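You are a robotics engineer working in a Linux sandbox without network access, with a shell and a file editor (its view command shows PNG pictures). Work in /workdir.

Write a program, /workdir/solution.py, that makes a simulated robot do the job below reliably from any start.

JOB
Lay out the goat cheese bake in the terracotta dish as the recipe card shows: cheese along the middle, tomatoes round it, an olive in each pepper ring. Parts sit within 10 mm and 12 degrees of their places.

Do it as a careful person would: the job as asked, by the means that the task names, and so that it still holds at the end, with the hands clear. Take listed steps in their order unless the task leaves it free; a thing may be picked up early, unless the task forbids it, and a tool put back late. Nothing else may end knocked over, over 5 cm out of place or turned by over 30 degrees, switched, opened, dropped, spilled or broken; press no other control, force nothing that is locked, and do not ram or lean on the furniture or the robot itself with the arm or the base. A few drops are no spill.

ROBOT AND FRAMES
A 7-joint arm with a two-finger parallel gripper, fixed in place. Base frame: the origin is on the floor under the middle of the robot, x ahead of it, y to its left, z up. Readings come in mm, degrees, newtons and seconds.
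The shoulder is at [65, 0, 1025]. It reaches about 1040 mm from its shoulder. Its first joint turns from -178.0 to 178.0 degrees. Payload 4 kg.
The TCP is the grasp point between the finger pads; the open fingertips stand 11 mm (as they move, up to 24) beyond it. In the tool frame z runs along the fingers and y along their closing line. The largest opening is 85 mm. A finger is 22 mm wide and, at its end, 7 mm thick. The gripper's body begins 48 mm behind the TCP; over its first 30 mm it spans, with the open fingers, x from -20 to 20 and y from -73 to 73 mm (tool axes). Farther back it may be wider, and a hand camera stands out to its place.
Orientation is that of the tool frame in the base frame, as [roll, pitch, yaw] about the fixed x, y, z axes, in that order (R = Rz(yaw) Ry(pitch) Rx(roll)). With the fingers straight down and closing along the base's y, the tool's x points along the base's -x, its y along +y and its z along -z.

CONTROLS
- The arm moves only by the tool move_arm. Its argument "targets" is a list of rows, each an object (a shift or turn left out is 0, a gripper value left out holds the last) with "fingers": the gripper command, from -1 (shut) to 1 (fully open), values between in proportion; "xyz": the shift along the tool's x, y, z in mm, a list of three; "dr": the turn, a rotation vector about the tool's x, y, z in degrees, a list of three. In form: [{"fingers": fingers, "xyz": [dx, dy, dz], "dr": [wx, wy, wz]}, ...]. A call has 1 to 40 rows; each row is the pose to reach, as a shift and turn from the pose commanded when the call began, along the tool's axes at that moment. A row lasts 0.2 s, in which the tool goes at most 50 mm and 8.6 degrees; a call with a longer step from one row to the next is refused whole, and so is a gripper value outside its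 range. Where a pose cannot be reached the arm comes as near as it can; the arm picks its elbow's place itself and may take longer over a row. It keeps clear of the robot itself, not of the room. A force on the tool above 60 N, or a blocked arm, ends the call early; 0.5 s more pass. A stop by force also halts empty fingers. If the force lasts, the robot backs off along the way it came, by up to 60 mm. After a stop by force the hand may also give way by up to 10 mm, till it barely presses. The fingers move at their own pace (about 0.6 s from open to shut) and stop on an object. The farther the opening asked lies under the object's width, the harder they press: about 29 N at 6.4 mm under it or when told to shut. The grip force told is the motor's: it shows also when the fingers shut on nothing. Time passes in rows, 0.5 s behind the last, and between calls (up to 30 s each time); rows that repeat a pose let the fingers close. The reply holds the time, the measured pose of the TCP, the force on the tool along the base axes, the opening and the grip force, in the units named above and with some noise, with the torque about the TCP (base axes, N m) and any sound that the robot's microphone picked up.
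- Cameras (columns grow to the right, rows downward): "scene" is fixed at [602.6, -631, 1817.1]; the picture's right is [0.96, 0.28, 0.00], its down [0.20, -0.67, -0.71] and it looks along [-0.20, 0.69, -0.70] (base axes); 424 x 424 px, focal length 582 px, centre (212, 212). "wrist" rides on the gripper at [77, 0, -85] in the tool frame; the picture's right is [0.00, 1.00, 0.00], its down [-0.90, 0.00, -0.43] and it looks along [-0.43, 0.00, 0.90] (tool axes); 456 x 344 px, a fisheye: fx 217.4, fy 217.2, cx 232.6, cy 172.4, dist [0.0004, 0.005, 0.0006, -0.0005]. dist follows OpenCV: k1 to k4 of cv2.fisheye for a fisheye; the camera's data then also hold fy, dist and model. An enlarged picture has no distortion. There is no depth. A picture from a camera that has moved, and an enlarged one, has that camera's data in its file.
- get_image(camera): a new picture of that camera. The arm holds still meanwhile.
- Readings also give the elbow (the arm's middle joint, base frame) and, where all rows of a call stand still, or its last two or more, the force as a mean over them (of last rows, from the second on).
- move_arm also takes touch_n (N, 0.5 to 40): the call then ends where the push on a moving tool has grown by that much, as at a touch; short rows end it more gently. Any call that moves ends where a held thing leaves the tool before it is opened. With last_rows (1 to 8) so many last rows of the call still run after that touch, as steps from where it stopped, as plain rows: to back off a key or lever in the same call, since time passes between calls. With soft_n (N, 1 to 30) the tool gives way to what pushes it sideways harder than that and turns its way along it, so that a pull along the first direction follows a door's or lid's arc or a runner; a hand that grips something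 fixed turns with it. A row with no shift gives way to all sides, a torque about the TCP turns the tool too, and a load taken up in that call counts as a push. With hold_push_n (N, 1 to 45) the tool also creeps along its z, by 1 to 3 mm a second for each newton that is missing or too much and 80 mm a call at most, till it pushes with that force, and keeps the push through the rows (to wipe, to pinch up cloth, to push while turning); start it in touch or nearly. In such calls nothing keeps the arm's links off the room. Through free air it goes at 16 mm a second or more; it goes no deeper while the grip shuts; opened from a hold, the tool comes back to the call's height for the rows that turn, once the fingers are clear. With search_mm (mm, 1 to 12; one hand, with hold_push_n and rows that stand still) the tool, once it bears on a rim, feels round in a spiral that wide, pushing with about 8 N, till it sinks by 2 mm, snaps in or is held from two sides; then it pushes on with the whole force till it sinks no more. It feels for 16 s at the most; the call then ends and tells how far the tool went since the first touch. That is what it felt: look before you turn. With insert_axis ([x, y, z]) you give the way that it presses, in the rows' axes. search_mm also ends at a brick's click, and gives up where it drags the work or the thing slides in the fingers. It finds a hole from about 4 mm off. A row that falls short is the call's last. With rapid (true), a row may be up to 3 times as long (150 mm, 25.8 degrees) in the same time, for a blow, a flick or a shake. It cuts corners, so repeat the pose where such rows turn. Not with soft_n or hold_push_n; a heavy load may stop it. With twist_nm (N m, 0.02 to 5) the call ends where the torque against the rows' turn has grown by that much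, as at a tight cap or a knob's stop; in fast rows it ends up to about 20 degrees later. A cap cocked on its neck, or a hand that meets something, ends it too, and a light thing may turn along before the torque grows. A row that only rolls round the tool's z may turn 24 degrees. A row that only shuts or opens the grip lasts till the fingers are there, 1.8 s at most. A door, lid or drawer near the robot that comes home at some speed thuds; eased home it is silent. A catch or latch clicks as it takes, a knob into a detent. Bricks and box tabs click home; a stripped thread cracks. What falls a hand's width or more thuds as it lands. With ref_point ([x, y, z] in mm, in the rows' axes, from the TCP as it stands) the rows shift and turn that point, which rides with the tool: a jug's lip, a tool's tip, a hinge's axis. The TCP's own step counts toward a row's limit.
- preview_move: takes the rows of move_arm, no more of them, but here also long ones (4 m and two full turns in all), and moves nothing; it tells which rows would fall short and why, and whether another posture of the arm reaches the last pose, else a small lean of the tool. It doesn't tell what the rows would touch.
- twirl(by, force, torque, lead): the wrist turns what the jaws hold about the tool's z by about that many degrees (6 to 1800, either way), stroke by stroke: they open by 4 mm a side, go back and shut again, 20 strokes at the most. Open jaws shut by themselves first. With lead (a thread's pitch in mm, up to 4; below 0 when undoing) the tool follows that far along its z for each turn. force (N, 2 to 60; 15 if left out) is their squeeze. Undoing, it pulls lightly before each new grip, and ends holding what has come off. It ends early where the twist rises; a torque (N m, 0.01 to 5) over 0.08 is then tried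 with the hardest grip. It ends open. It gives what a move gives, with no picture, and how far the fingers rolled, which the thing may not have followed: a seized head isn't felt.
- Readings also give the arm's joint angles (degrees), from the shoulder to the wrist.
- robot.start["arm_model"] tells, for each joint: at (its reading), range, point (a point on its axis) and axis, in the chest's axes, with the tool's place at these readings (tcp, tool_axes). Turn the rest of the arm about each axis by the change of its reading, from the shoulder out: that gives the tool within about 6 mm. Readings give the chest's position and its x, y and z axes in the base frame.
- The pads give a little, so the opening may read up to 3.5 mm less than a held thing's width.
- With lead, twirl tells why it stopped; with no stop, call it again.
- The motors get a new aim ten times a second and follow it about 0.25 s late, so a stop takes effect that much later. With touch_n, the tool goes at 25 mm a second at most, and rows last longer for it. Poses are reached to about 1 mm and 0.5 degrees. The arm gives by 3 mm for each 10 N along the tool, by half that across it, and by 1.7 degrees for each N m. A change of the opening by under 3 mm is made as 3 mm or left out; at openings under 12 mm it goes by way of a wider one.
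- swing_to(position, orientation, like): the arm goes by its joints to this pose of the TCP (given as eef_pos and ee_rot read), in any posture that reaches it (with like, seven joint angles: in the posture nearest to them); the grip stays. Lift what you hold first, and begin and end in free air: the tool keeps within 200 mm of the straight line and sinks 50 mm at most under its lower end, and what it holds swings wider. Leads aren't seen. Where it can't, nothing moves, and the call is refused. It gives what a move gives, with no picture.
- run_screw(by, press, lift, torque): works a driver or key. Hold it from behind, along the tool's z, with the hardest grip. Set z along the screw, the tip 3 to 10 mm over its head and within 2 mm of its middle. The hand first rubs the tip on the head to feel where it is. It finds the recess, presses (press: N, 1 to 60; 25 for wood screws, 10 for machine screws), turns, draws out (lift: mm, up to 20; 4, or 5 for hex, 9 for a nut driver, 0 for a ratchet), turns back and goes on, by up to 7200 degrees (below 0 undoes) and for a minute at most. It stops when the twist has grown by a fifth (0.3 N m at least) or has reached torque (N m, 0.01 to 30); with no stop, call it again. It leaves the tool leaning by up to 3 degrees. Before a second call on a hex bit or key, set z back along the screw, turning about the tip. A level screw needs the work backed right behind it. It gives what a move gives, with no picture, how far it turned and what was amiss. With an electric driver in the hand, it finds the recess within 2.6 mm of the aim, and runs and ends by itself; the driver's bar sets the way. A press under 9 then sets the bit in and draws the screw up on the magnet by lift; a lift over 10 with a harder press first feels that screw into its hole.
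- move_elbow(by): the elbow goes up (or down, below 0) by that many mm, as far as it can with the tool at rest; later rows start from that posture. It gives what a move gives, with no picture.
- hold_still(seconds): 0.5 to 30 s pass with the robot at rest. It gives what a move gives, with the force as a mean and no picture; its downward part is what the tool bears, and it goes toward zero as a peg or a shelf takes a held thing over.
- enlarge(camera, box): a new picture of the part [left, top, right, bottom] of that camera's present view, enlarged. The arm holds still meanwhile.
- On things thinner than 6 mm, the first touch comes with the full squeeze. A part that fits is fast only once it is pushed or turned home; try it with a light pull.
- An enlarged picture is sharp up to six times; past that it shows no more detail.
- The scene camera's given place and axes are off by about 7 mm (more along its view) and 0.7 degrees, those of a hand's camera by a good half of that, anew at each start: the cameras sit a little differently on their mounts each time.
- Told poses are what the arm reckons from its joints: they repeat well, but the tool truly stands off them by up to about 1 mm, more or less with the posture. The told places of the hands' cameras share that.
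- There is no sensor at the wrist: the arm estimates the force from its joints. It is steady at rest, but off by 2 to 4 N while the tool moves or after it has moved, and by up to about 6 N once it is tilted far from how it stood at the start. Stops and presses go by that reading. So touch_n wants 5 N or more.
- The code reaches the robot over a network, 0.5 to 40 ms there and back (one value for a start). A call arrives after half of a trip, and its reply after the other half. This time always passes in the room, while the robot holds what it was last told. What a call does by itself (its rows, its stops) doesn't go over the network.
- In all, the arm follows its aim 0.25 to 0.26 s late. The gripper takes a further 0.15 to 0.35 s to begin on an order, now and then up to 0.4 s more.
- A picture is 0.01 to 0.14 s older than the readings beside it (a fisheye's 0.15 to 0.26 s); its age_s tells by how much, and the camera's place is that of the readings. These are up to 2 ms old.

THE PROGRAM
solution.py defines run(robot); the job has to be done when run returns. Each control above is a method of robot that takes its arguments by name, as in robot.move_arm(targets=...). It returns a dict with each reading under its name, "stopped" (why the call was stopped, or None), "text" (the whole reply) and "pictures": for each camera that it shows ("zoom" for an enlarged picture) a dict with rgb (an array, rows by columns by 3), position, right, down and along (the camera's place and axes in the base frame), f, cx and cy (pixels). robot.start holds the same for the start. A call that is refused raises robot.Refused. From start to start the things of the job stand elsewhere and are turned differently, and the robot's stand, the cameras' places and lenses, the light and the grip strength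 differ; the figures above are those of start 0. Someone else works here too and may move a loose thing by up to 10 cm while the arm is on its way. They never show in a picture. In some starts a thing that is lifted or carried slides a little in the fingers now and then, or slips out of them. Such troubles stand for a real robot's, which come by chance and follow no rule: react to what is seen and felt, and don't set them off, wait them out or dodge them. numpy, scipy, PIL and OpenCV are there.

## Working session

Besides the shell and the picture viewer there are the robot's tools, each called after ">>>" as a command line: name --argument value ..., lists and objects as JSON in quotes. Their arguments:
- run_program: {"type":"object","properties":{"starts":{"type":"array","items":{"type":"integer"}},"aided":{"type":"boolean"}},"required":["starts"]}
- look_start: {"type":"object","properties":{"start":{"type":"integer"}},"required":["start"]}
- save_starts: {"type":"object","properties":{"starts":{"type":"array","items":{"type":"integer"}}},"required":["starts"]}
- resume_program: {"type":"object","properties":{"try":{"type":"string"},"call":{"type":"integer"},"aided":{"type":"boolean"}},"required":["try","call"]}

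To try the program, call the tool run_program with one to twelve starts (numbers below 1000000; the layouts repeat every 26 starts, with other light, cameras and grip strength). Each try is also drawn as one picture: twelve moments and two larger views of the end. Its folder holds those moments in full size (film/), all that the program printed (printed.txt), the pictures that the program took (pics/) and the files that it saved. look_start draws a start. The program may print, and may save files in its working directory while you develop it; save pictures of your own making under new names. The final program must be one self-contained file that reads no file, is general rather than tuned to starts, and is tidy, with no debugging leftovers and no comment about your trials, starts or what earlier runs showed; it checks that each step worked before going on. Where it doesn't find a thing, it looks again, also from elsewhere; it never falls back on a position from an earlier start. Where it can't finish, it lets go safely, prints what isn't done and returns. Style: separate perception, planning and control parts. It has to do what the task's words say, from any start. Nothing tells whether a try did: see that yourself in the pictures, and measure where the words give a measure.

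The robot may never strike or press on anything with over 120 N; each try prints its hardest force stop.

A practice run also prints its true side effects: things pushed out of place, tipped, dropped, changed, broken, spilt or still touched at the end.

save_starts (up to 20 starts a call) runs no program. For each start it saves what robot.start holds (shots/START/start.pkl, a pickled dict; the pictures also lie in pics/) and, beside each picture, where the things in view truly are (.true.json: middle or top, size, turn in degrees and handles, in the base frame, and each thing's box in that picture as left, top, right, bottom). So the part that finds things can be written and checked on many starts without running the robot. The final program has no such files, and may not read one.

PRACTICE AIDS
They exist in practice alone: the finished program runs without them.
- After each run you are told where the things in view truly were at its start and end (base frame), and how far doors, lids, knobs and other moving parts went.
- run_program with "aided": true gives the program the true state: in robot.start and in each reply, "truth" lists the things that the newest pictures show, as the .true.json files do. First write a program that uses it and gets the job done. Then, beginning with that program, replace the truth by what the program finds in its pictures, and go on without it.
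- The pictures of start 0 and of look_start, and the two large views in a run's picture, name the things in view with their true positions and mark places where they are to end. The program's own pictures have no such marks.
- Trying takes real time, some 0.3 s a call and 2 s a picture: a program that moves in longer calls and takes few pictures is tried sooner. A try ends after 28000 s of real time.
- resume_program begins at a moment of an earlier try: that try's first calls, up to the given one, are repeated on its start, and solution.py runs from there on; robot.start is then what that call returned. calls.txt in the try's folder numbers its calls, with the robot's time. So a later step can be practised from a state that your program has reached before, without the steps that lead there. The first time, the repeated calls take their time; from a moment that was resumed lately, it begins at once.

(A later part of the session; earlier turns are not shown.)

```bash
cd /workdir && wc -l src/*.py dev/*.py && cat src/a_head.py src/e_control.py
```

```text
   165 src/a_head.py
   246 src/b_perception.py
   270 src/c_fitting.py
   273 src/d_planning.py
   140 src/e_control.py
   367 src/f_job.py
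    14 dev/S.py
    23 dev/_card.py
     6 dev/build.py
    49 dev/cal0.py
    33 dev/cal1.py
    14 dev/card.py
    16 dev/card2.py
    44 dev/card3.py
    35 dev/card4.py
    13 dev/card5.py
    80 dev/collect_base.py
    27 dev/collect_run.py
     3 dev/data.py
    23 dev/exp1.py
    17 dev/exp_base.py
    10 dev/grips.py
    21 dev/holds.py
    34 dev/lib.py
    17 dev/mont.py
    14 dev/pic.py
    10 dev/rimp.py
     7 dev/rimv.py
    13 dev/shape.py
    76 dev/shim.py
    14 dev/show.py
  1461 dev/sol.py
    11 dev/stats.py
     9 dev/t_cal.py
    19 dev/t_dbg.py
    13 dev/t_find.py
    26 dev/t_fit.py
    12 dev/t_map.py
    31 dev/t_oli.py
    10 dev/t_over.py
    22 dev/t_plan.py
    14 dev/t_rect.py
     9 dev/tile.py
    25 dev/tomfit.py
     7 dev/tr.py
  3743 total
"""Lay out the goat cheese bake in the terracotta dish, as the recipe card shows.

Units are mm, degrees and newtons; positions are in the base frame unless noted.
The file has five parts: facts and geometry, perception, planning, control, the job.
"""
from contextlib import suppress
from dataclasses import dataclass, replace
from functools import cache
from itertools import product
from operator import itemgetter

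import cv2
import numpy as np
from scipy import ndimage
from scipy.interpolate import CubicSpline
from scipy.spatial.transform import Rotation

# ======================================================================================
# Facts and geometry
# ======================================================================================

CHEESE, TOMATO, RING, OLIVE = "cheese round", "tomato", "pepper ring", "olive"
SIZE = {CHEESE: (48.0, 48.0, 20.0), TOMATO: (63.0, 38.5, 33.0),
        RING: (41.0, 41.0, 10.0), OLIVE: (23.0, 17.6, 17.2)}
ROUND = (CHEESE, RING)
SYMMETRY = {CHEESE: 15, RING: 15, TOMATO: 360, OLIVE: 180}  # turns that leave a part as it was

TABLE_Z = 740.0
TRAY_Z = TABLE_Z + 4
BOARD_Z = TABLE_Z + 12
SAUCE_Z = TABLE_Z + 11.3
CHEESE_TOP_Z = SAUCE_Z + SIZE[CHEESE][2]
RIM_Z = TABLE_Z + 43
DISH_RADII = np.array([169.8, 110.7])
BOARD_SIZE = np.array([270.0, 240.0])
CARD_WIDTH, CARD_LENGTH, CARD_SLOPE = 432.0, 305.0, np.radians(60)

SHOULDER = np.array([65.0, 0.0, 1025.0])
UP = np.array([0.0, 0.0, 1.0])


def wrap(angle, period=360.0):
    return (angle + period / 2) % period - period / 2


def heading(angle):
    return np.array([np.cos(np.radians(angle)), np.sin(np.radians(angle)), 0.0])


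def bearing(vector):
    return np.degrees(np.arctan2(vector[1], vector[0]))


def unit(vectors):
    return vectors / (np.linalg.norm(vectors, axis=-1, keepdims=True) + 1e-12)


def turn(rotation_vector):
    return Rotation.from_rotvec(rotation_vector, degrees=True).as_matrix()


def turn_vector(matrix):
    return Rotation.from_matrix(matrix).as_rotvec(degrees=True)


def tilt_to(direction):
    """The shortest turn that takes the vertical to this direction, as a rotation vector."""
    axis = np.cross(UP, direction)
    return unit(axis) * np.degrees(np.arctan2(np.linalg.norm(axis), direction[2]))


def spacing(a, b):
    """Distance between two points as seen from above."""
    return float(np.hypot(a[0] - b[0], a[1] - b[1]))


def grid(*axes):
    return np.stack(np.meshgrid(*axes, indexing="ij"), -1).reshape(-1, len(axes))


@dataclass(frozen=True, eq=False)
class Frame:
    """A position with three axes (the columns of `axes`)."""
    origin: np.ndarray
    axes: np.ndarray

    @staticmethod
    def level(x, y, z, yaw):
        return Frame(np.array([x, y, z], float), turn(UP * yaw))

    @property
    def yaw(self):
        return bearing(self.axes[:, 0])

    @property
    def tilt(self):
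        return np.degrees(np.arccos(min(1.0, abs(self.axes[2, 2]))))

    def outer(self, points):
        return np.asarray(points, float) @ self.axes.T + self.origin

    def inner(self, points):
        return (np.asarray(points, float) - self.origin) @ self.axes

    def shifted(self, shift):
        return Frame(self.origin + shift, self.axes)

    def inverse(self):
        return Frame(-self.origin @ self.axes, self.axes.T)

    def __matmul__(self, other):
        return Frame(self.outer(other.origin), self.axes @ other.axes)


@dataclass(frozen=True, eq=False)
class Part:
    """A piece of food. Its frame lies in its middle, x towards a tomato's wide end."""
    kind: str
    frame: Frame
    score: float = 0.0

    @property
    def centre(self):
        return self.frame.origin

    @property
    def foot(self):
        """The height of its lowest point."""
        half, rise = np.array(SIZE[self.kind]) / 2, self.frame.axes[2]
        if self.kind in ROUND:
            return self.centre[2] - half[0] * np.hypot(*rise[:2]) - half[2] * abs(rise[2])
        return self.centre[2] - np.linalg.norm(half * rise)


def fingertip(opening):
    """How far the fingertips stand beyond the TCP."""
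    return np.sqrt(57.1 ** 2 - (opening / 2 - 4.9) ** 2) - 32.5


def finger_thickness(behind_tip):
    return np.interp(behind_tip, [17, 20, 35, 50], [7, 13, 20, 32])


def card_distance(card, points):
    """Distance to the recipe card and its stand. The card's frame lies in the middle of
    its foot, x pointing to its back."""
    back, across, up = np.moveaxis(card.inner(points), -1, 0)
    return np.maximum.reduce([np.abs(across) - CARD_WIDTH / 2,
                              up * np.cos(CARD_SLOPE) - back * np.sin(CARD_SLOPE),
                              up - CARD_LENGTH * np.sin(CARD_SLOPE)])


def board_distance(board, points):
    """Distance from the cutting board's outline as seen from above, below 0 inside."""
    beyond = np.abs(board.inner(points)[..., :2]) - BOARD_SIZE / 2
    return np.linalg.norm(np.maximum(beyond, 0), axis=-1) + np.minimum(beyond.max(-1), 0)


def rim_distance(dish, points):
    """Distance from the dish's outline as seen from above, below 0 inside."""
    scaled = dish.inner(points)[..., :2] / DISH_RADII + 1e-9
    size = np.linalg.norm(scaled, axis=-1)
    return (size - 1) * size / np.linalg.norm(scaled / DISH_RADII, axis=-1)


# ======================================================================================
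# Control
# ======================================================================================

class Arm:
    """Moves the arm and the fingers, and checks that they did as asked."""
    HOLDING_FORCE = 1.0
    GENTLE_FORCES = 2.6, 8.0
    SQUEEZE = {CHEESE: 2.3, RING: 3.4, TOMATO: 3.9, OLIVE: 2.7}  # closing past the width, mm

    def __init__(self, robot):
        self.robot, self.reading = robot, robot.start
        self.aimed_opening = WIDE_OPEN

    @property
    def pose(self):
        return Frame(np.array(self.reading["eef_pos"], float),
                     Rotation.from_euler("xyz", self.reading["ee_rot"], degrees=True).as_matrix())

    @property
    def opening(self):
        return self.reading["opening"]

    @property
    def holding(self):
        return self.reading["gripper_force"] > self.HOLDING_FORCE

    def follow(self, poses, **guard):
        """Pass through the poses. Returns why the arm stopped early, or None."""
        aimed = self.pose
        poses = list(poses)
        while poses:
            batch, poses = poses[:20], poses[20:]
            steps = [aimed.inverse() @ pose for pose in batch + batch[-1:] * (0 if poses else 2)]
            self.reading = self.robot.move_arm(targets=[
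                {"xyz": step.origin.tolist(), "dr": turn_vector(step.axes).tolist(),
                 "fingers": self.aimed_opening / 42.5 - 1} for step in steps], **guard)
            if self.reading["stopped"]:
                return self.reading["stopped"]
            aimed = batch[-1]
        return None

    def slide(self, goal, step=30.0, **guard):
        """Go straight to a pose near by. Returns why the arm stopped early, or None."""
        start = self.pose
        move = start.inverse() @ goal
        rotation = turn_vector(move.axes)
        count = int(max(np.linalg.norm(move.origin) / step, np.linalg.norm(rotation) / 6)) + 1
        return self.follow((start @ Frame(share * move.origin, turn(share * rotation))
                            for share in np.arange(1, count + 1) / count), **guard)

    def rise(self, height):
        if self.pose.origin[2] < height - 2:
            self.slide(self.pose.shifted(UP * (height - self.pose.origin[2])))

    def travel(self, goal, around, step=40.0):
        """Go to a pose through free air, never lower than the lower end."""
        for _ in range(3):
            last_joint = self.reading["joint angles"][6]
            now = last_joint + wrap(twist(self.pose) - last_joint)
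            stop = self.follow(plan_path(self.pose, now, goal, around, step))
            if stop:
                raise Trouble(f"stopped on the way: {stop}")
            self.raise_elbow()
            miss = self.pose.inverse() @ goal
            if np.linalg.norm(miss.origin) < 5 and np.linalg.norm(turn_vector(miss.axes)) < 2:
                return
        raise Trouble("the arm did not get there")

    def raise_elbow(self):
        """Bring the elbow back up if it has swung aside, where the arm is less exact."""
        line = unit(wrist(self.pose))
        elbow = np.array(self.reading["elbow"]) - SHOULDER
        elbow -= line * (elbow @ line)
        highest = np.linalg.norm(elbow) * np.hypot(*line[:2])
        if elbow[2] < 0.94 * highest:
            self.reading = self.robot.move_elbow(by=float(highest - elbow[2]))

    def feel_to(self, goal, step):
        """Go straight to a pose, stopping at a touch. Returns how far short it ended."""
        self.slide(goal, step, touch_n=7)
        return np.linalg.norm(goal.origin - self.pose.origin)

    def open_to(self, opening):
        """Set the fingers and wait till they have come to rest."""
        self.aimed_opening = float(np.clip(opening, 0, WIDE_OPEN))
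        self.follow([self.pose])
        self.reading = self.robot.hold_still(seconds=0.5)

    def release(self, opening):
        for _ in range(3):
            self.open_to(opening)
            if not self.holding and self.opening > self.aimed_opening - 1.5:
                return

    def grip(self, kind, width):
        """Close on a part of about this width, only as hard as holding it takes.

        The fingers make no small steps, so each new try starts from a wider opening.
        """
        least, most = self.GENTLE_FORCES
        self.open_to(width + 1.2)
        for _ in range(4):
            if self.holding:
                width = self.opening + 0.3
                self.release(width + RELEASE_GAP)
            self.open_to(width - self.SQUEEZE[kind])
            force = self.reading["gripper_force"]
            if least < force < most:
                return True
            width += np.clip((force - 4.5) / 3, -1.6, 3)
            self.release(width + RELEASE_GAP)
        return False


class Camera:
    """Takes pictures with the wrist camera."""

    def __init__(self, arm):
        self.arm = arm
        self.plain = View.of(arm.robot.start["pictures"]["wrist"])
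        self.seat = arm.pose.inverse() @ self.plain.eye
        self.mount = Frame.level(0, 0, 0, 0)

    def view(self, reply, name):
        return View.of(reply["pictures"][name], self.arm.pose, self.arm.opening).remounted(self.mount)

    def look(self):
        return self.view(self.arm.robot.get_image(camera="wrist"), "wrist")

    def zoom(self, target, radius):
        """An enlarged picture of what lies within a radius of the target."""
        now = replace(self.plain, eye=self.arm.pose @ self.seat)
        size = np.array(now.tones.shape[1::-1])
        half = min(size.min() // 2 - 1, int(now.picture["f"] * np.arctan(radius / np.linalg.norm(target - now.eye.origin))))
        middle = np.clip(now.project(target), half, size - half).astype(int)
        box = np.r_[middle - half, middle + half].tolist()
        return self.view(self.arm.robot.enlarge(camera="wrist", box=box), "zoom")
```

```bash
cd /workdir && cat src/f_job.py
```

```text
# ======================================================================================
# The job
# ======================================================================================

class Cook:
    """Finds the things, then fills the recipe's places one by one, checking each."""
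    SURE_FIT = 0.45
    GOOD, FAIR, TOLERABLE = (5.0, 7.0), (8.0, 9.0), (10.0, 12.0)
    TRIES = 10
    AWKWARD = 16.0

    def __init__(self, robot):
        self.robot, self.arm = robot, Arm(robot)
        self.camera = Camera(self.arm)
        self.card = self.dish = self.board = self.wood = None
        self.loose = {kind: [] for kind in SIZE}  # parts still to take, as roughly seen
        self.placed = {}  # for each filled place, its part in the dish's frame
        self.vacated = []  # parts as they lay before they were taken
        self.shunned = []
        self.surveys = 0

    def lying_at(self, place):
        return replace(self.placed[place], frame=self.dish @ self.placed[place].frame)

    def note(self, place, part):
        self.placed[place] = replace(part, frame=self.dish.inverse() @ part.frame)

    def around(self, loose=(), without=None):
        """The surroundings, leaving out the part at one place with all that lies on it."""
        placed = [self.lying_at(place) for place in self.placed if without not in place.stack]
        return Surroundings(self.card, self.dish, self.board, tuple(placed), tuple(loose), tuple(self.shunned))

    def go(self, pose, opening=WIDE_OPEN):
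        """Take the empty hand to a pose."""
        self.arm.rise(min(pose.origin[2], CARRY_Z + 50))
        self.arm.aimed_opening = opening
        self.arm.travel(pose, self.around())

    def go_to_view(self, eye, target, **how):
        """Take the camera to a viewpoint. Returns the pose for a second view beside it."""
        first, second = plan_view(self.camera.seat, eye, target, self.around(), **how)
        self.go(first)
        return second

    def overview(self, spot):
        spot = spot * [1, 1, 0] + TABLE_Z * UP
        self.go_to_view(spot + 450 * UP, spot, leaned=20)
        return self.camera.look()

    def find(self, views, kind, centre, reach):
        """Parts of a kind that are not yet in their places."""
        taken = [part.centre for part in self.around().placed if part.kind == kind]
        return [part for part in find_parts(views, kind, centre, reach, self.card, self.wood)
                if all(spacing(part.centre, other) > 0.6 * SIZE[kind][1] + 8 for other in taken)]

    def remember(self, part, score):
        """Put a part on the list of loose ones; the highest score is taken first."""
        self.forget(part)
        self.loose[part.kind].append(replace(part, score=score))

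    def forget(self, part):
        self.loose[part.kind] = [other for other in self.loose[part.kind]
                                 if spacing(other.centre, part.centre) > SIZE[part.kind][1] * 0.8]

    # ---- getting the bearings ----

    def prepare(self):
        picture = self.robot.start["pictures"]["scene"]
        for _ in range(3):
            self.card = self.card or find_card(View.of(picture))
            picture = picture if self.card else self.robot.get_image(camera="scene")["pictures"]["scene"]
        if self.card is None:
            raise Trouble("the recipe card was not found")
        self.arm.rise(1075)
        self.search_dish()
        self.calibrate()
        self.survey()

    def search_dish(self):
        for back, across in ((-250, 0), (-280, 150), (-280, -150), (-380, 0), (-250, 350), (-250, -350)):
            spot = self.card.outer([back, across, 0])
            view = self.overview(spot)
            self.wood = wood_tone(view, self.card) if self.wood is None else self.wood
            dish = find_dish(view, spot, self.card, self.wood)
            if dish:
                return self.set_dish(dish)
        raise Trouble("the dish was not found")

    def set_dish(self, dish):
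        """Of the dish's two ends, +x stays the same one: at first the right or far one."""
        wanted = self.dish.yaw if self.dish else self.card.yaw - 55
        self.dish = Frame.level(*dish.origin, wanted + wrap(dish.yaw - wanted, 180))

    def calibrate(self):
        """Look at the dish's rim from all round, to learn how the camera truly sits."""
        for _ in range(3):
            middle, views = self.dish.origin + (RIM_Z - TABLE_Z) * UP, []
            for turned, height, ahead, aside in ((-100, 300, 40, 70), (-40, 380, 60, -80), (0, 240, 10, 0),
                                                 (40, 380, 60, 80), (100, 300, 40, -70)):
                offset = turn(UP * (bearing(middle - SHOULDER) + turned)) @ [ahead, aside, height]
                self.go_to_view(middle + offset, middle, turned=turned)
                views.append(self.camera.zoom(middle, 200))
            mount, dish, support = measure_mount(views, self.dish)
            if support > self.SURE_FIT:
                self.camera.mount = self.camera.mount @ mount
                return self.set_dish(dish)
            self.search_dish()
        raise Trouble("the dish's rim could not be measured")

    def survey(self):
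        """Look over the table for the board and the parts, each time from other places."""
        middle = self.card.inner(self.dish.origin)[1]
        back, shift = ((-250, 0), (-380, 100), (-130, -100))[self.surveys % 3]
        self.surveys += 1
        views = [self.overview(self.card.outer([back, middle + across + shift, 0]))
                 for across in (330, 0, -220, -440)]
        board = find_board(views, self.dish.origin, self.card, self.wood)
        self.board = measure_board(views, board) if board else self.board
        self.loose = {kind: self.find(views, kind, self.dish.origin, 760) for kind in SIZE}

    # ---- looking closely ----

    def levels(self, part):
        """The heights of the surfaces that a part may rest on where it is."""
        if rim_distance(self.dish, part.centre) < 0:
            return [SAUCE_Z, CHEESE_TOP_Z]
        floors = [TABLE_Z, TRAY_Z][part.kind == TOMATO:][:1]
        if self.board is None:
            return floors + [BOARD_Z]
        edge = board_distance(self.board, part.centre)
        return floors * int(edge > -6) + [BOARD_Z] * int(edge < SIZE[part.kind][0] / 2 + 8)

    def measure(self, views, guess, place=None):
        """Fit a part. One that is near its place lies level there; others may lean where
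        surfaces of different heights meet."""
        if place:
            floor = (self.dish @ place.frame).origin[2]
            level = replace(guess, frame=Frame.level(*guess.centre[:2], floor, guess.frame.yaw))
            part = measure_part(views, level, rises=[0])
            if part.score > self.SURE_FIT and spacing(part.centre, (self.dish @ place.frame).origin) < 10:
                return rested(part, [floor - SIZE[part.kind][2] / 2])
        part = measure_part(views, guess, may_lean=len(self.levels(guess)) > 1)
        return rested(part, self.levels(part))

    def inspect(self, guess, place=None):
        """Measure the part at a place or the loose one near a guess. Returns it and its
        loose neighbours."""
        for _ in range(3):
            aside = self.go_to_view(guess.centre + VIEW_DISTANCE * UP, guess.centre, baseline=BASELINE)
            wide = self.camera.look()
            if place:
                break
            near = self.find([wide], guess.kind, guess.centre, 150)
            if not near:
                raise Trouble(f"no {guess.kind} lies where one was seen")
            before = guess
            guess = max(near, key=lambda part: part.score + 0.25 * (spacing(part.centre, before.centre) < 25)
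                        - spacing(part.centre, before.centre) / 800)
            if spacing(guess.centre, before.centre) < 15:
                break
        views = [self.camera.zoom(guess.centre, 55)]
        self.go(aside)
        views.append(self.camera.zoom(guess.centre, 55))
        part = self.measure(views, guess, place)
        if part.score < self.SURE_FIT:
            self.placed.pop(place, None)
            raise Trouble(f"the {guess.kind} could not be made out")
        neighbours = [other for kind in SIZE for other in self.find([wide], kind, part.centre, 130)
                      if other.score > SURE_LIKENESS[kind]
                      and spacing(other.centre, part.centre) > (SIZE[part.kind][1] + SIZE[kind][1]) / 2 - 4]
        return part, neighbours

    def locate(self, kind):
        """Measure the likeliest loose part of this kind."""
        if not self.loose[kind]:
            self.survey()
        if not self.loose[kind]:
            raise Trouble(f"no {kind} was found")
        guess = max(self.loose[kind], key=lambda part: part.score)
        self.forget(guess)
        part, neighbours = self.inspect(guess)
        self.forget(part)
        return part, neighbours

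    def dish_has_moved(self, dish, support):
        return (support < self.SURE_FIT - 0.1 or spacing(dish.origin, self.dish.origin) > 3
                or abs(wrap(dish.yaw - self.dish.yaw)) > 2)

    def check_dish(self):
        """Measure the dish and every part that was put in it, and look for strays."""
        for _ in range(3):
            middle = self.dish.origin + 30 * UP
            aside = self.go_to_view(middle + 270 * UP, middle, leaned=6, baseline=BASELINE)
            dish, support = measure_dish([self.camera.zoom(middle, 200)], self.dish)
            if support > self.SURE_FIT and spacing(dish.origin, self.dish.origin) < 10:
                break
            self.search_dish()
        else:
            raise Trouble("the dish could not be made out")
        if spacing(dish.origin, self.dish.origin) > 1.5 or abs(wrap(dish.yaw - self.dish.yaw)) > 1:
            self.set_dish(dish)
        views = [self.camera.zoom(middle, 120)]
        self.go(aside)
        views.append(self.camera.zoom(middle, 120))
        for place in list(self.placed):
            known = self.lying_at(place)
            part = recheck_part(views, known)
            if not 0 < 0.8 * known.score < part.score or spacing(part.centre, known.centre) > 2.5:
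                part = self.measure(views, known, place)
            if part.score < self.SURE_FIT - 0.1:
                del self.placed[place]
                self.remember(known, 2)
            else:
                self.note(place, rested(part, self.levels(part)))
        for kind in SIZE:
            for part in self.find(views, kind, middle, 180):
                if part.score > SURE_LIKENESS[kind] and rim_distance(self.dish, part.centre) < -10:
                    self.remember(part, 1.5)

    # ---- moving a part ----

    def goals(self, place):
        """The frames in which a part fills this place, each with a cost."""
        frame = place.frame
        if place.kind == OLIVE:  # the fingers do not fit into the ring, so it is let go just above
            frame = frame.shifted((self.placed[place.on].centre - frame.origin) * [1, 1, 0])
            return [((self.dish @ frame).shifted(UP * drop), drop) for drop in (0, 1.5, 3, 4.5, 7, 10)]
        frame = self.dish @ frame
        return [(frame, 0)] + [(frame @ Frame.level(0, 0, 0, 180), 25)] * (place.kind == TOMATO)

    def plan_parking(self, part, neighbours):
        """A plan that lays a part where another of its kind lay, to take it anew from there."""
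        spots = [other.frame for other in self.vacated if other.kind == part.kind]
        if any(spacing(spot.origin, part.centre) < 15 for spot in spots):
            return Transfer()
        return plan_transfer(part, [(spot, 0) for spot in spots], self.around(neighbours))

    def pick(self, plan):
        arm, part = self.arm, plan.part
        hover = backed(plan.pick, APPROACH)
        self.go(hover.shifted(UP * max(0, CARRY_Z + 25 - hover.origin[2])), plan.opening)
        arm.slide(hover)
        again = recheck_part([self.camera.zoom(part.centre, 50)], part)
        if again.score < 0.3 or spacing(again.centre, part.centre) > 3.5:
            raise Trouble(f"the {part.kind} has moved")
        if arm.feel_to(plan.pick, 5) > 2.5 or not arm.grip(part.kind, plan.grip.width):
            self.shunned.append(plan.pick)
            raise Trouble(f"the fingers did not get hold of the {part.kind}")

    def carry(self, plan, start, goal):
        """Lift the held part from one pose and bring it above another."""
        arm, in_hand = self.arm, plan.grip.tool.inverse()
        start, goal = (pose.shifted(UP * max(10, CARRY_Z - Part(plan.part.kind, pose @ in_hand).foot))
                       for pose in (start, goal))
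        if arm.slide(arm.pose.shifted(UP * 8), 4) or arm.slide(start, 20) or not arm.holding:
            raise Trouble(f"the {plan.part.kind} slipped out")
        arm.travel(goal, self.around(), step=30)
        if not arm.holding:
            raise Trouble(f"the {plan.part.kind} slipped out")

    def set_down(self, plan, goal):
        if self.arm.feel_to(goal.shifted(UP * 0.3), 4) > 14 and self.arm.holding:
            raise Trouble(f"something is in the way of the {plan.part.kind}")
        self.let_go()

    def let_go(self):
        arm = self.arm
        arm.release(arm.opening + RELEASE_GAP * arm.holding + 1)
        arm.slide(backed(arm.pose, 40), 15)

    def transfer(self, plan):
        self.pick(plan)
        if plan.is_nudge:
            self.arm.slide(self.arm.pose.shifted(UP * 1.5))
            self.arm.feel_to(plan.put.shifted(UP * 1.5), 2)
        else:
            self.carry(plan, plan.pick, plan.put)
            self.camera.zoom(self.arm.pose.outer(plan.grip.tool.inverse().origin), 45)
            into_dish = rim_distance(self.dish, plan.put.origin) < 0
            if into_dish and self.dish_has_moved(*measure_dish([self.camera.look()], self.dish)):
                raise Trouble("the dish has moved")
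        self.set_down(plan, plan.put)

    def recover(self, plan):
        """After a setback: lay a part that is still held back where it was, free the hand,
        and note where to look for the part."""
        arm = self.arm
        if arm.holding:
            with suppress(Trouble):
                self.carry(plan, arm.pose, plan.pick)
                self.set_down(plan, plan.pick)
                self.remember(plan.part, 2)
                return
        under_hand = Frame.level(*arm.pose.outer([0, 0, 15])[:2], plan.part.centre[2], 0)
        far = spacing(under_hand.origin, plan.part.centre) > 40
        self.remember(replace(plan.part, frame=under_hand) if far else plan.part, 2)
        self.let_go()

    def fill(self, place, limits):
        """Bring a part to this place, or set right the one that lies there."""
        if place in self.placed:
            part, neighbours = self.inspect(self.lying_at(place), place)
            self.note(place, part)
            if self.within(place, limits):
                return
        else:
            part, neighbours = self.locate(place.kind)
        direct = plan = plan_transfer(part, self.goals(place), self.around(neighbours, without=place))
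        if plan.cost > self.AWKWARD and place not in self.placed:
            parking = self.plan_parking(part, neighbours)
            plan = parking if parking.cost < direct.cost - self.AWKWARD / 2 else direct
        if plan.cost == np.inf:
            if place not in self.placed:
                self.remember(part, SURE_LIKENESS[part.kind])
            raise Trouble(f"no room or reach to move the {part.kind}")
        try:
            self.transfer(plan)
        except Trouble:
            self.recover(plan)
            raise
        if plan is not direct:
            self.remember(plan.result, 2)
            return
        if part.frame.tilt < LEVEL and rim_distance(self.dish, part.centre) > 0:
            self.vacated.append(part)
        self.note(place, plan.result)
        self.check_dish()

    def within(self, place, limits):
        return place in self.placed and np.all(np.less(place.error(self.placed[place].frame), limits))

    def work(self):
        self.prepare()
        places = recipe()
        tries = dict.fromkeys(places, 0)

        def limits(place):
            """A part is set right readily while it is the newest, later only if need be."""
            newest = not any(other in self.placed for other in places[places.index(place) + 1:])
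            return self.GOOD if newest and tries[place] < 3 and place.kind != OLIVE else self.FAIR

        while True:
            waiting = [place for place in places if tries[place] < self.TRIES
                       and not self.within(place, limits(place))
                       and (place.on is None or place.on in self.placed)]
            if not waiting:
                break
            place = waiting[0]
            tries[place] += 1
            try:
                self.fill(place, limits(place))
            except Trouble as trouble:
                print(f"Trying again: {trouble}.")
                self.check_dish()

    def undone(self):
        return [place for place in recipe() if not self.within(place, self.TOLERABLE)]


def run(robot):
    cook = Cook(robot)
    try:
        cook.work()
    except Trouble as trouble:
        print(f"Stopped: {trouble}.")
    undone = cook.undone()
    print("Not done: " + "; ".join(map(str, undone)) if undone else "The bake is laid out.")
```

```bash
cd /workdir && cat src/d_planning.py; cat dev/exp_base.py dev/exp1.py dev/shim.py
```

```text
# ======================================================================================
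# Planning
# ======================================================================================

@dataclass(frozen=True)
class Place:
    """Where the recipe wants a part, in the dish's frame, and the place that it lies on."""
    kind: str
    x: float
    y: float
    yaw: float = 0.0
    on: "Place" = None

    @property
    def frame(self):
        floor = CHEESE_TOP_Z if self.on else SAUCE_Z
        return Frame.level(self.x, self.y, floor - TABLE_Z + SIZE[self.kind][2] / 2, self.yaw)

    @property
    def stack(self):
        """This place and those under it."""
        return [self] + (self.on.stack if self.on else [])

    def error(self, frame):
        """How far a part with this frame in the dish is off: in mm and in degrees."""
        twist = 0 if self.kind in ROUND else wrap(frame.yaw - self.yaw, 180)
        return np.linalg.norm(frame.origin - self.frame.origin), max(abs(twist), frame.tilt)

    def __str__(self):
        return f"{self.kind} at ({self.x:.0f}, {self.y:.0f}) in the dish"


def recipe():
    """The card's steps in their order. On each side the two outer tomatoes go in first,
    while there is room for the fingers at their ends."""
    cheeses = [Place(CHEESE, x, 0) for x in (-60, 0, 60)]
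    tomatoes = [Place(TOMATO, x, side * y, side * yaw) for side in (1, -1)
                for x, y, yaw in ((-74, 51, 16.5), (74, 51, -16.5), (0, 61, 0))]
    rings = [Place(RING, cheese.x, 0, on=cheese) for cheese in cheeses]
    olives = [Place(OLIVE, ring.x, 0, on=ring) for ring in rings]
    return cheeses + tomatoes + rings + olives


class Trouble(Exception):
    """A step did not work out."""


WRIST_BACK = 309.5
LEAST_STRETCH, MOST_STRETCH, MOST_TWIST = 280.0, 722.0, 138.0
WIDE_OPEN = 85.0
APPROACH = 55.0
CARRY_Z = RIM_Z + 20
VIEW_DISTANCE, BASELINE = 240.0, 100.0
FINGERS_DOWN = np.diag([1.0, -1.0, -1.0])


def pointing(yaw, lean):
    """Tool axes: fingers down at this yaw, then leaned by this rotation vector."""
    return turn(lean) @ turn(UP * yaw) @ FINGERS_DOWN


def yaw_and_lean(axes):
    lean = tilt_to(-axes[:, 2])
    return bearing(turn(-lean) @ axes[:, 0]), lean


def wrist(tool):
    """The wrist as seen from the shoulder."""
    return tool.outer([0, 0, -WRIST_BACK]) - SHOULDER


def twist(tool):
    """About how far the last joint is turned for this pose."""
    return wrap(yaw_and_lean(tool.axes)[0] - bearing(wrist(tool)))


def reach_margin(tool):
    stretch = np.linalg.norm(wrist(tool))
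    return min(stretch - LEAST_STRETCH, MOST_STRETCH - stretch)


def backed(tool, distance):
    return tool.shifted(-distance * tool.axes[:, 2])


@cache
def hand_points(opening):
    """Points on the fingers, the gripper's body and the camera, in the tool frame."""
    fingers = [(x, side * (opening / 2 + share * finger_thickness(behind)), fingertip(opening) - behind)
               for behind, x, side, share in grid([0, 6, 12, 17, 20, 27, 35, 50],
                                                  [-11, -5.5, 0, 5.5, 11], [-1, 1], [0, 1])]
    return np.r_[fingers, grid([-20, 20], np.linspace(-73, 73, 7), [-48, -78]),
                 grid([55, 110], [-30, 0, 30], [-65, -160]), 50 * SPOKES[::4] - 180 * UP]


@dataclass(frozen=True, eq=False)
class Surroundings:
    """What the hand has to keep clear of. `loose` parts are known only roughly; `shunned`
    are tool poses in which a grip has failed."""
    card: Frame
    dish: Frame = None
    board: Frame = None
    placed: tuple = ()
    loose: tuple = ()
    shunned: tuple = ()

    def card_room(self, tool):
        return card_distance(self.card, tool.outer(hand_points(WIDE_OPEN))).min()

    def room(self, points):
        """The least distance of these points from anything. Heights are known well, so
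        room above a flat top counts fourfold."""
        def above(level):
            return 4 * (points[:, 2] - level)

        rim = rim_distance(self.dish, points)
        wall = np.interp(points[:, 2], [SAUCE_Z, RIM_Z], [-21, -9]) - rim
        gaps = [above(TABLE_Z), card_distance(self.card, points) - 12,
                np.maximum.reduce([rim, points[:, 2] - RIM_Z, np.minimum(wall, above(SAUCE_Z))])]
        if self.board:
            gaps.append(np.maximum(board_distance(self.board, points) - 1, above(BOARD_Z)))
        for part in self.placed + self.loose:
            local, half = part.frame.inner(points), np.array(SIZE[part.kind]) / 2
            if part in self.loose:
                half = np.array([half[0], half[0], half[2] + 4])
            if part.kind in ROUND:
                gap = np.maximum(np.hypot(*local.T[:2]) - half[0], 4 * (local[:, 2] - half[2]))
            else:
                gap = np.linalg.norm(local, axis=1) * (1 - 1 / np.linalg.norm(local / half, 2.3, axis=1))
            gaps.append(np.maximum(gap, -2) if part in self.loose else gap)
        return np.min(gaps)

    def failures(self, tool):
        """How often a grip much like this one has failed."""
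        return sum(np.linalg.norm(tool.origin - other.origin) < 4
                   and abs(tool.axes[:, 1] @ other.axes[:, 1]) > 0.95 for other in self.shunned)


@dataclass(frozen=True, eq=False)
class Grip:
    """A way to hold a part: the tool's frame in the part's frame, and the width held."""
    tool: Frame
    width: float
    cost: float


@dataclass(frozen=True, eq=False)
class Transfer:
    """A plan for one part: where and how wide the hand takes it and where it lets go."""
    part: Part = None
    grip: Grip = None
    pick: Frame = None
    put: Frame = None
    opening: float = 0.0
    cost: float = np.inf

    @property
    def result(self):
        return Part(self.part.kind, self.put @ self.grip.tool.inverse())

    @property
    def is_nudge(self):
        move = self.pick.inverse() @ self.put
        return np.linalg.norm(move.origin) < 14 and np.linalg.norm(turn_vector(move.axes)) < 35


# The choices for a grip, each with its cost: the closing line's angle to the part's long
# axis, the fingertips' height above its underside, and its place across the pads.
HOLDS = {CHEESE: ({90: 0}, {5: 0, 9: 1, 13: 3}, {0: 0}),
         RING: ({90: 0}, {2: 0, 4: 1.5, 6: 4}, {0: 0}),
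         TOMATO: ({90: 0, 270: 0, 0: 1, 180: 1}, {9: 0, 12.5: 1}, {0: 0}),
         OLIVE: ({angle: abs(angle - 90) / 15 for angle in range(0, 180, 15)},
                 {8: 0, 10.7: 7}, {0: 0, -5: 1.5, 5: 1.5})}
RELEASE_GAP = 8.0
LEAST_ROOM = -4.0


def grips(kind):
    length, breadth, height = SIZE[kind]
    choices = [options.items() for options in HOLDS[kind]]
    for *picks, pitch in product(*choices, range(-32, 33, 8)):
        (angle, tips, aside), costs = zip(*picks)
        axes = turn(UP * (angle + 90)) @ FINGERS_DOWN @ turn([0, pitch, 0])
        width = np.linalg.norm(heading(angle) * [length, breadth, 0])
        beyond_middle = (height / 2 - tips - 11 * abs(axes[2, 0])) / abs(axes[2, 2])
        if beyond_middle > -2.5:
            tool = Frame(axes @ [aside, 0, beyond_middle - fingertip(width)], axes)
            yield Grip(tool, width, sum(costs) + abs(pitch) / 8 + max(0, 2 - beyond_middle))


def best_pose(kind, frame, grip, gap, around):
    """The cost and the best tool pose for this grip on a part in this frame, with the
    fingers opening by a gap."""
    hand = np.r_[hand_points(grip.width), hand_points(grip.width + gap)]
    best = np.inf, None
    for yaw in range(0, 360, SYMMETRY[kind]):
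        tool = frame @ Frame.level(0, 0, 0, yaw) @ grip.tool
        raised = tool.shifted(UP * (CARRY_Z - TABLE_Z))
        margin = min(reach_margin(pose) for pose in (tool, raised, backed(tool, APPROACH)))
        if margin < 0 or abs(twist(tool)) > MOST_TWIST:
            continue
        cost = (twist(tool) / 110) ** 2 + tool.tilt / 20 + max(0, 20 - margin) / 20 + 8 * around.failures(tool)
        if cost < best[0]:
            room = around.room(tool.outer(hand))
            cost += max(0, 6 - room) ** 2 / 3 if room > LEAST_ROOM else np.inf
            best = min(best, (cost, tool), key=itemgetter(0))
    return best


def plan_transfer(part, goals, around):
    """The best way to take a part to one of the goals: pairs of a frame and a cost.
    The plan's cost is infinite if there is no way."""
    plan = Transfer()
    for grip in sorted(grips(part.kind), key=lambda grip: grip.cost):
        if grip.cost >= plan.cost:
            break
        cost, put = np.inf, None
        for goal, extra in goals:
            if extra < cost:
                pose_cost, pose = best_pose(part.kind, goal, grip, RELEASE_GAP, around)
                cost, put = min((cost, put), (extra + pose_cost, pose), key=itemgetter(0))
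        for gap, extra in ((16, 0), (8, 1.5)):
            if grip.cost + cost + extra < plan.cost:
                pose_cost, pick = best_pose(part.kind, part.frame, grip, gap, around)
                if grip.cost + cost + extra + pose_cost < plan.cost:
                    plan = Transfer(part, grip, pick, put, grip.width + gap, grip.cost + cost + extra + pose_cost)
    return plan


def plan_view(seat, eye, target, around, turned=0, leaned=0, baseline=0):
    """Tool poses that put the camera, which sits at `seat` on the tool, at `eye` and a
    baseline to the side of it, with the target in view. The tool is twisted and leaned
    outward about as asked; a place out of reach is drawn in."""
    outward = heading(bearing(eye - SHOULDER))
    inward = outward * np.sign(450 - spacing(eye, SHOULDER))
    options = grid(np.arange(0, 400, 20), np.arange(-120, 121, 20), np.arange(-18, 25, 6), [1, -1])
    costs = np.abs(options[:, :3] - [0, turned, leaned]) @ [1 / 2, 1 / 15, 1 / 4]
    for pull, yaw, lean, side in options[np.argsort(costs, kind="stable")]:
        axes = pointing(bearing(outward) + yaw, np.cross(outward, UP) * lean)
        first = Frame(eye + pull * inward - axes @ seat.origin, axes)
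        poses = first, first.shifted(side * baseline * axes[:, 1])
        sights = [unit((tool @ seat).inner(target)) for tool in poses]
        if (all(reach_margin(tool) > 0 and abs(twist(tool)) < MOST_TWIST for tool in poses)
                and all(-0.5 < sight[1] < 0.1 and sight[2] > 0.8 for sight in sights)
                and all(around.card_room(tool) > 30 for tool in poses)):
            return poses
    raise Trouble("no place to look from")


def plan_path(start, start_twist, goal, around, step):
    """Poses from start to goal, a step apart at most. The way bends where a straight one
    would leave the arm's reach or come near the card."""
    (yaw, lean), (goal_yaw, goal_lean) = yaw_and_lean(start.axes), yaw_and_lean(goal.axes)
    swing = (bearing(wrist(goal)) + twist(goal)) - (bearing(wrist(start)) + start_twist)
    swing += wrap(goal_yaw - yaw - swing)
    distance = np.linalg.norm(goal.origin - start.origin)
    count = int(1.3 * max(distance / step, (abs(swing) + np.linalg.norm(goal_lean - lean)) / 7.5)) + 1
    shares = np.arange(1, count + 1) / count
    shares -= 0.2 * np.sin(2 * np.pi * shares) / (2 * np.pi)

    def path(bend):
        for share in shares:
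            point = start.origin + share * (goal.origin - start.origin)
            pull = np.clip(450 - spacing(point, SHOULDER), -distance / 4, distance / 4)
            point = point + heading(bearing(point - SHOULDER)) * pull * bend * np.sin(np.pi * share)
            yield Frame(point, pointing(yaw + share * swing, lean + share * (goal_lean - lean)))

    def shortfall(poses):
        return max(max(0, -5 - reach_margin(pose), 25 - around.card_room(pose)) for pose in poses)

    return min((list(path(bend)) for bend in (0, 0.25, 0.5, 0.75, 1)), key=shortfall)


class X:
    def __init__(s,robot):
        s.r=robot;s.arm=Arm(robot);s.around=Surroundings(Frame.level(5000,5000,0,45));s.truth=robot.start.get('truth');np.set_printoptions(suppress=True,precision=1)
    def see(s):
        s.truth=s.r.get_image(camera='wrist')['truth']
    def thing(s,name,near):
        return min((t for t in s.truth if name in t['name']),key=lambda t:spacing(t['centre'],near))
    def down(s,xy,z,yaw,period=180,bias=0):
        b=bearing(np.array([xy[0],xy[1],0])-SHOULDER)+bias
        return Frame(np.array([xy[0],xy[1],z],float),pointing(b+wrap(yaw-b,period),np.zeros(3)))
    def go(s,p): s.arm.travel(p,s.around)
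    def st(s):
        r=s.arm.reading;return '%.1f>%.1f:%.1f%s'%(s.arm.aimed_opening,r['opening'],r['gripper_force'],'!' if r['stopped'] else '')
    def wait(s,t=1.0):
        s.arm.reading=s.r.hold_still(seconds=t)
    def set(s,o):
        s.arm.aimed_opening=o;s.arm.follow([s.arm.pose]);a=s.st();s.wait();return a+' ~'+s.st().split('>')[1]
def run(robot):
    x=X(robot);arm=x.arm;arm.rise(1075)
    at=np.array([403,34,748.]);home=at.copy()
    x.go(x.down(at,900,0));x.see()
    for low,aim,h,gap in [(2,16.9,6,8),(2,15.5,6,8),(2,14.5,6,8),(5.5,14,6,8),(5.5,14,6,4),(5.5,14,3,8),(7.5,14,3,8),(7.5,14,3,4),(5.5,14,6,30),(5.5,14,0.5,8),(9,13.5,1.5,8)]:
        t=x.thing('olive',at);at=np.array(t['centre'])
        p=x.down(at,740+low+24.3,t['yaw']);arm.aimed_opening=33
        x.go(p.shifted(UP*40));arm.slide(p,8);x.wait(.5);z=arm.pose.origin[2]
        s=x.set(aim)
        arm.slide(p.shifted(UP*30),8);s+=' lift '+x.st()
        x.see();t1=x.thing('olive',at)
        q=x.down(home,740+low+24.3+h,t['yaw']);arm.slide(q.shifted(UP*20),8);arm.slide(q,4);x.wait(.5);pz=arm.pose
        s+=' rel '+x.set(17.6+gap);arm.slide(arm.pose.shifted(UP*50),15);x.see();t2=x.thing('olive',at)
        print((low,aim,h,gap),'z%.1f'%(z-24.3-740),s,'| held',t1['centre'][2]-748-30,t['tilt'],t1['tilt'],'| moved',(pz.inner(t2['centre'])[:2]),'yaw',t2['yaw']-t['yaw'],'tilt',t2['tilt'])
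    for name,at,w,low in [('cheese',(233,198),48,5),('ring',(300,151),40.5,2),('tomato',(33,578),38.5,12)]:
        arm.aimed_opening=w+16;x.go(x.down(at,900,0));x.see();t=x.thing(name,at)
        p=x.down(t['centre'],740+low+fingertip(w),t['yaw']);x.go(p.shifted(UP*70));robot.enlarge(camera='wrist',box=[160,60,300,200]);arm.slide(p,8)
        s=''
        for d in (0,1,2,3,4,6,20):
            s+=x.set(w-d)+' ';x.set(w+5)
        s+='| '+x.set(w-2)
        x.set(w+16);arm.slide(p.shifted(UP*70),15);robot.enlarge(camera='wrist',box=[160,60,300,200]);x.see()
        print(name,s,x.thing(name,at))
# ---- development logging (not part of the final program) ----
import pickle as _pickle, time as _time, traceback as _tb
_LOG=[];_TXT=open('trace.txt','w');_STATE={}
_KIND={'goat cheese round':CHEESE,'plum tomato':TOMATO,'pepper ring':RING,'black olive':OLIVE}
def _say(*a): print('%6.1f'%_STATE.get('clock',0),*a,file=_TXT,flush=True)
def _vs(part):
    T=[t for t in _STATE.get('truth') or [] if _KIND.get(t['name'])==part.kind]
    s='%s %s yaw %.0f tilt %.0f sc %.2f'%(part.kind[:6],part.centre.round(1),part.frame.yaw,part.frame.tilt,part.score)
    if T:
        t=min(T,key=lambda t:np.linalg.norm(part.centre-t['centre']))
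        s+=' | err %s dyaw %.0f truetilt %.0f'%((part.centre-t['centre']).round(1),0 if part.kind in ROUND else wrap(part.frame.yaw-t['yaw'],360 if part.kind==TOMATO else 180),t['tilt'])
    return s
def _held(r):
    if r['gripper_force']<1 or not r.get('truth'): return ''
    tool=Frame(np.array(r['eef_pos'],float),Rotation.from_euler('xyz',r['ee_rot'],degrees=True).as_matrix())
    t=min(r['truth'],key=lambda t:np.linalg.norm(tool.inner(t['centre'])-[0,0,15]))
    return 'HELD %s yaw %.0f tilt %.0f'%(tool.inner(t['centre']).round(1),wrap(t['yaw']-tool.yaw),t['tilt'])
class _Robot:
    def __init__(s,r): s._r=r;s.start=r.start;s.Refused=r.Refused;s.n=0
    def __getattr__(s,name):
        f=getattr(s._r,name)
        def call(**kw):
            s.n+=1;r=f(**kw);_STATE['clock']=r.get('clock',_STATE.get('clock',0))
            if r.get('truth'): _STATE['truth']=r['truth']
            if name in('get_image','enlarge'):
                who=[fr.name for fr in _tb.extract_stack() if fr.name in vars(Cook)]
                _LOG.append(dict(n=s.n,tag=who[-1],who=who,cam=list(r['pictures'].values())[-1] if name=='get_image' else r['pictures']['zoom'],truth=r.get('truth'),p=_STATE['cook'].arm.reading['eef_pos'],rot=_STATE['cook'].arm.reading['ee_rot'],op=_STATE['cook'].arm.reading['opening'],box=kw.get('box'),mount=_STATE['cook'].camera.mount.origin.tolist()+turn_vector(_STATE['cook'].camera.mount.axes).tolist()))
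                _say('  #%d pic'%s.n,len(_LOG)-1,who[-1])
            else:
                snd=[l for l in r['text'].split('\n') if 'sound' in l.lower() or 'thud' in l.lower()]
                _say('  #%d'%s.n,name,len(kw.get('targets',[])),'T' if 'touch_n' in kw else '',r['eef_pos'],'F',r['contact_force'],'op %.1f/%.1f'%(r['opening'],_STATE['cook'].arm.aimed_opening),'g',r['gripper_force'],'j7',r['joint angles'][6],(r['stopped'] or '')[:60],*snd,_held(r))
            return r
        return call
def _wrap(name,show):
    f=globals()[name]
    def g(*a,**k):
        r=f(*a,**k);_say(name,show(r,*a));return r
    globals()[name]=g
def _idx(views): return [next((i for i in range(len(_LOG)-1,-1,-1) if _LOG[i]['cam'] is v.picture),None) for v in views]
_FITS=[]
def _fit(name):
    def show(r,views,guess,*_):
        _FITS.append((name,_idx(views),guess.kind,guess.frame.origin,guess.frame.axes,r.frame.origin,r.frame.axes,r.score));return _vs(r)
    _wrap(name,show)
_fit('measure_part');_fit('recheck_part')
def _dish(d):
    T=[t for t in _STATE.get('truth') or [] if 'dish' in t['name']]
    return '%s %.1f'%(d.origin[:2].round(1),d.yaw)+(' | err %s %.1f'%((d.origin-T[0]['centre'])[:2].round(1),wrap(d.yaw-T[0]['yaw'],180)) if T else '')
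_wrap('measure_dish',lambda r,*a:_dish(r[0])+' sup %.2f'%r[1])
_wrap('measure_mount',lambda r,*a:'%s %s '%(r[0].origin.round(1),turn_vector(r[0].axes).round(2))+_dish(r[1])+' sup %.2f'%r[2])
_wrap('find_parts',lambda r,v,k,*a:k+' '+' '.join('(%d,%d)%.2f'%(*p.centre[:2],p.score) for p in r))
_PLANS=[]
def _fr(f): return None if f is None else (f.origin,f.axes)
def _plan(r,part,goals,ar):
    pp=lambda p:(p.kind,_fr(p.frame),p.score)
    _PLANS.append(dict(t=_STATE['clock'],part=pp(part),goals=[(_fr(g),c) for g,c in goals],card=_fr(ar.card),dish=_fr(ar.dish),board=_fr(ar.board),placed=[pp(p) for p in ar.placed],loose=[pp(p) for p in ar.loose],shunned=[_fr(p) for p in ar.shunned]))
    if r.cost==np.inf: return 'NONE'
    return 'w %.1f open %.1f cost %.1f/%.1f pick tilt %.0f tw %.0f put tilt %.0f tw %.0f room %.1f %.1f nb %d%s'%(r.grip.width,r.opening,r.grip.cost,r.cost,r.pick.tilt,twist(r.pick),r.put.tilt,twist(r.put),ar.room(r.pick.outer(hand_points(r.opening))),ar.room(r.put.outer(hand_points(r.grip.width+RELEASE_GAP))),len(ar.loose),' NUDGE'*int(r.is_nudge))
_wrap('plan_transfer',_plan)
_init=Cook.__init__
def _i(s,r): _STATE['cook']=s;_init(s,r)
Cook.__init__=_i
_fill=Cook.fill
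def _f(s,place,limits):
    _say('==== FILL',place)
    try: _fill(s,place,limits)
    except Trouble as t: _say('TROUBLE',t);raise
    _say('RESULT',place,np.round(place.error(s.placed[place].frame),1) if place in s.placed else None)
Cook.fill=_f
_run=run
def run(robot):
    np.set_printoptions(suppress=True);t0=_time.process_time()
    try: _run(_Robot(robot))
    finally:
        _say('cpu',_time.process_time()-t0);c=_STATE['cook']
        _pickle.dump(_LOG,open('log.pkl','wb'));_pickle.dump(dict(fits=_FITS,plans=_PLANS,card=c.card and (c.card.origin,c.card.axes),wood=c.wood),open('fits.pkl','wb'))
```

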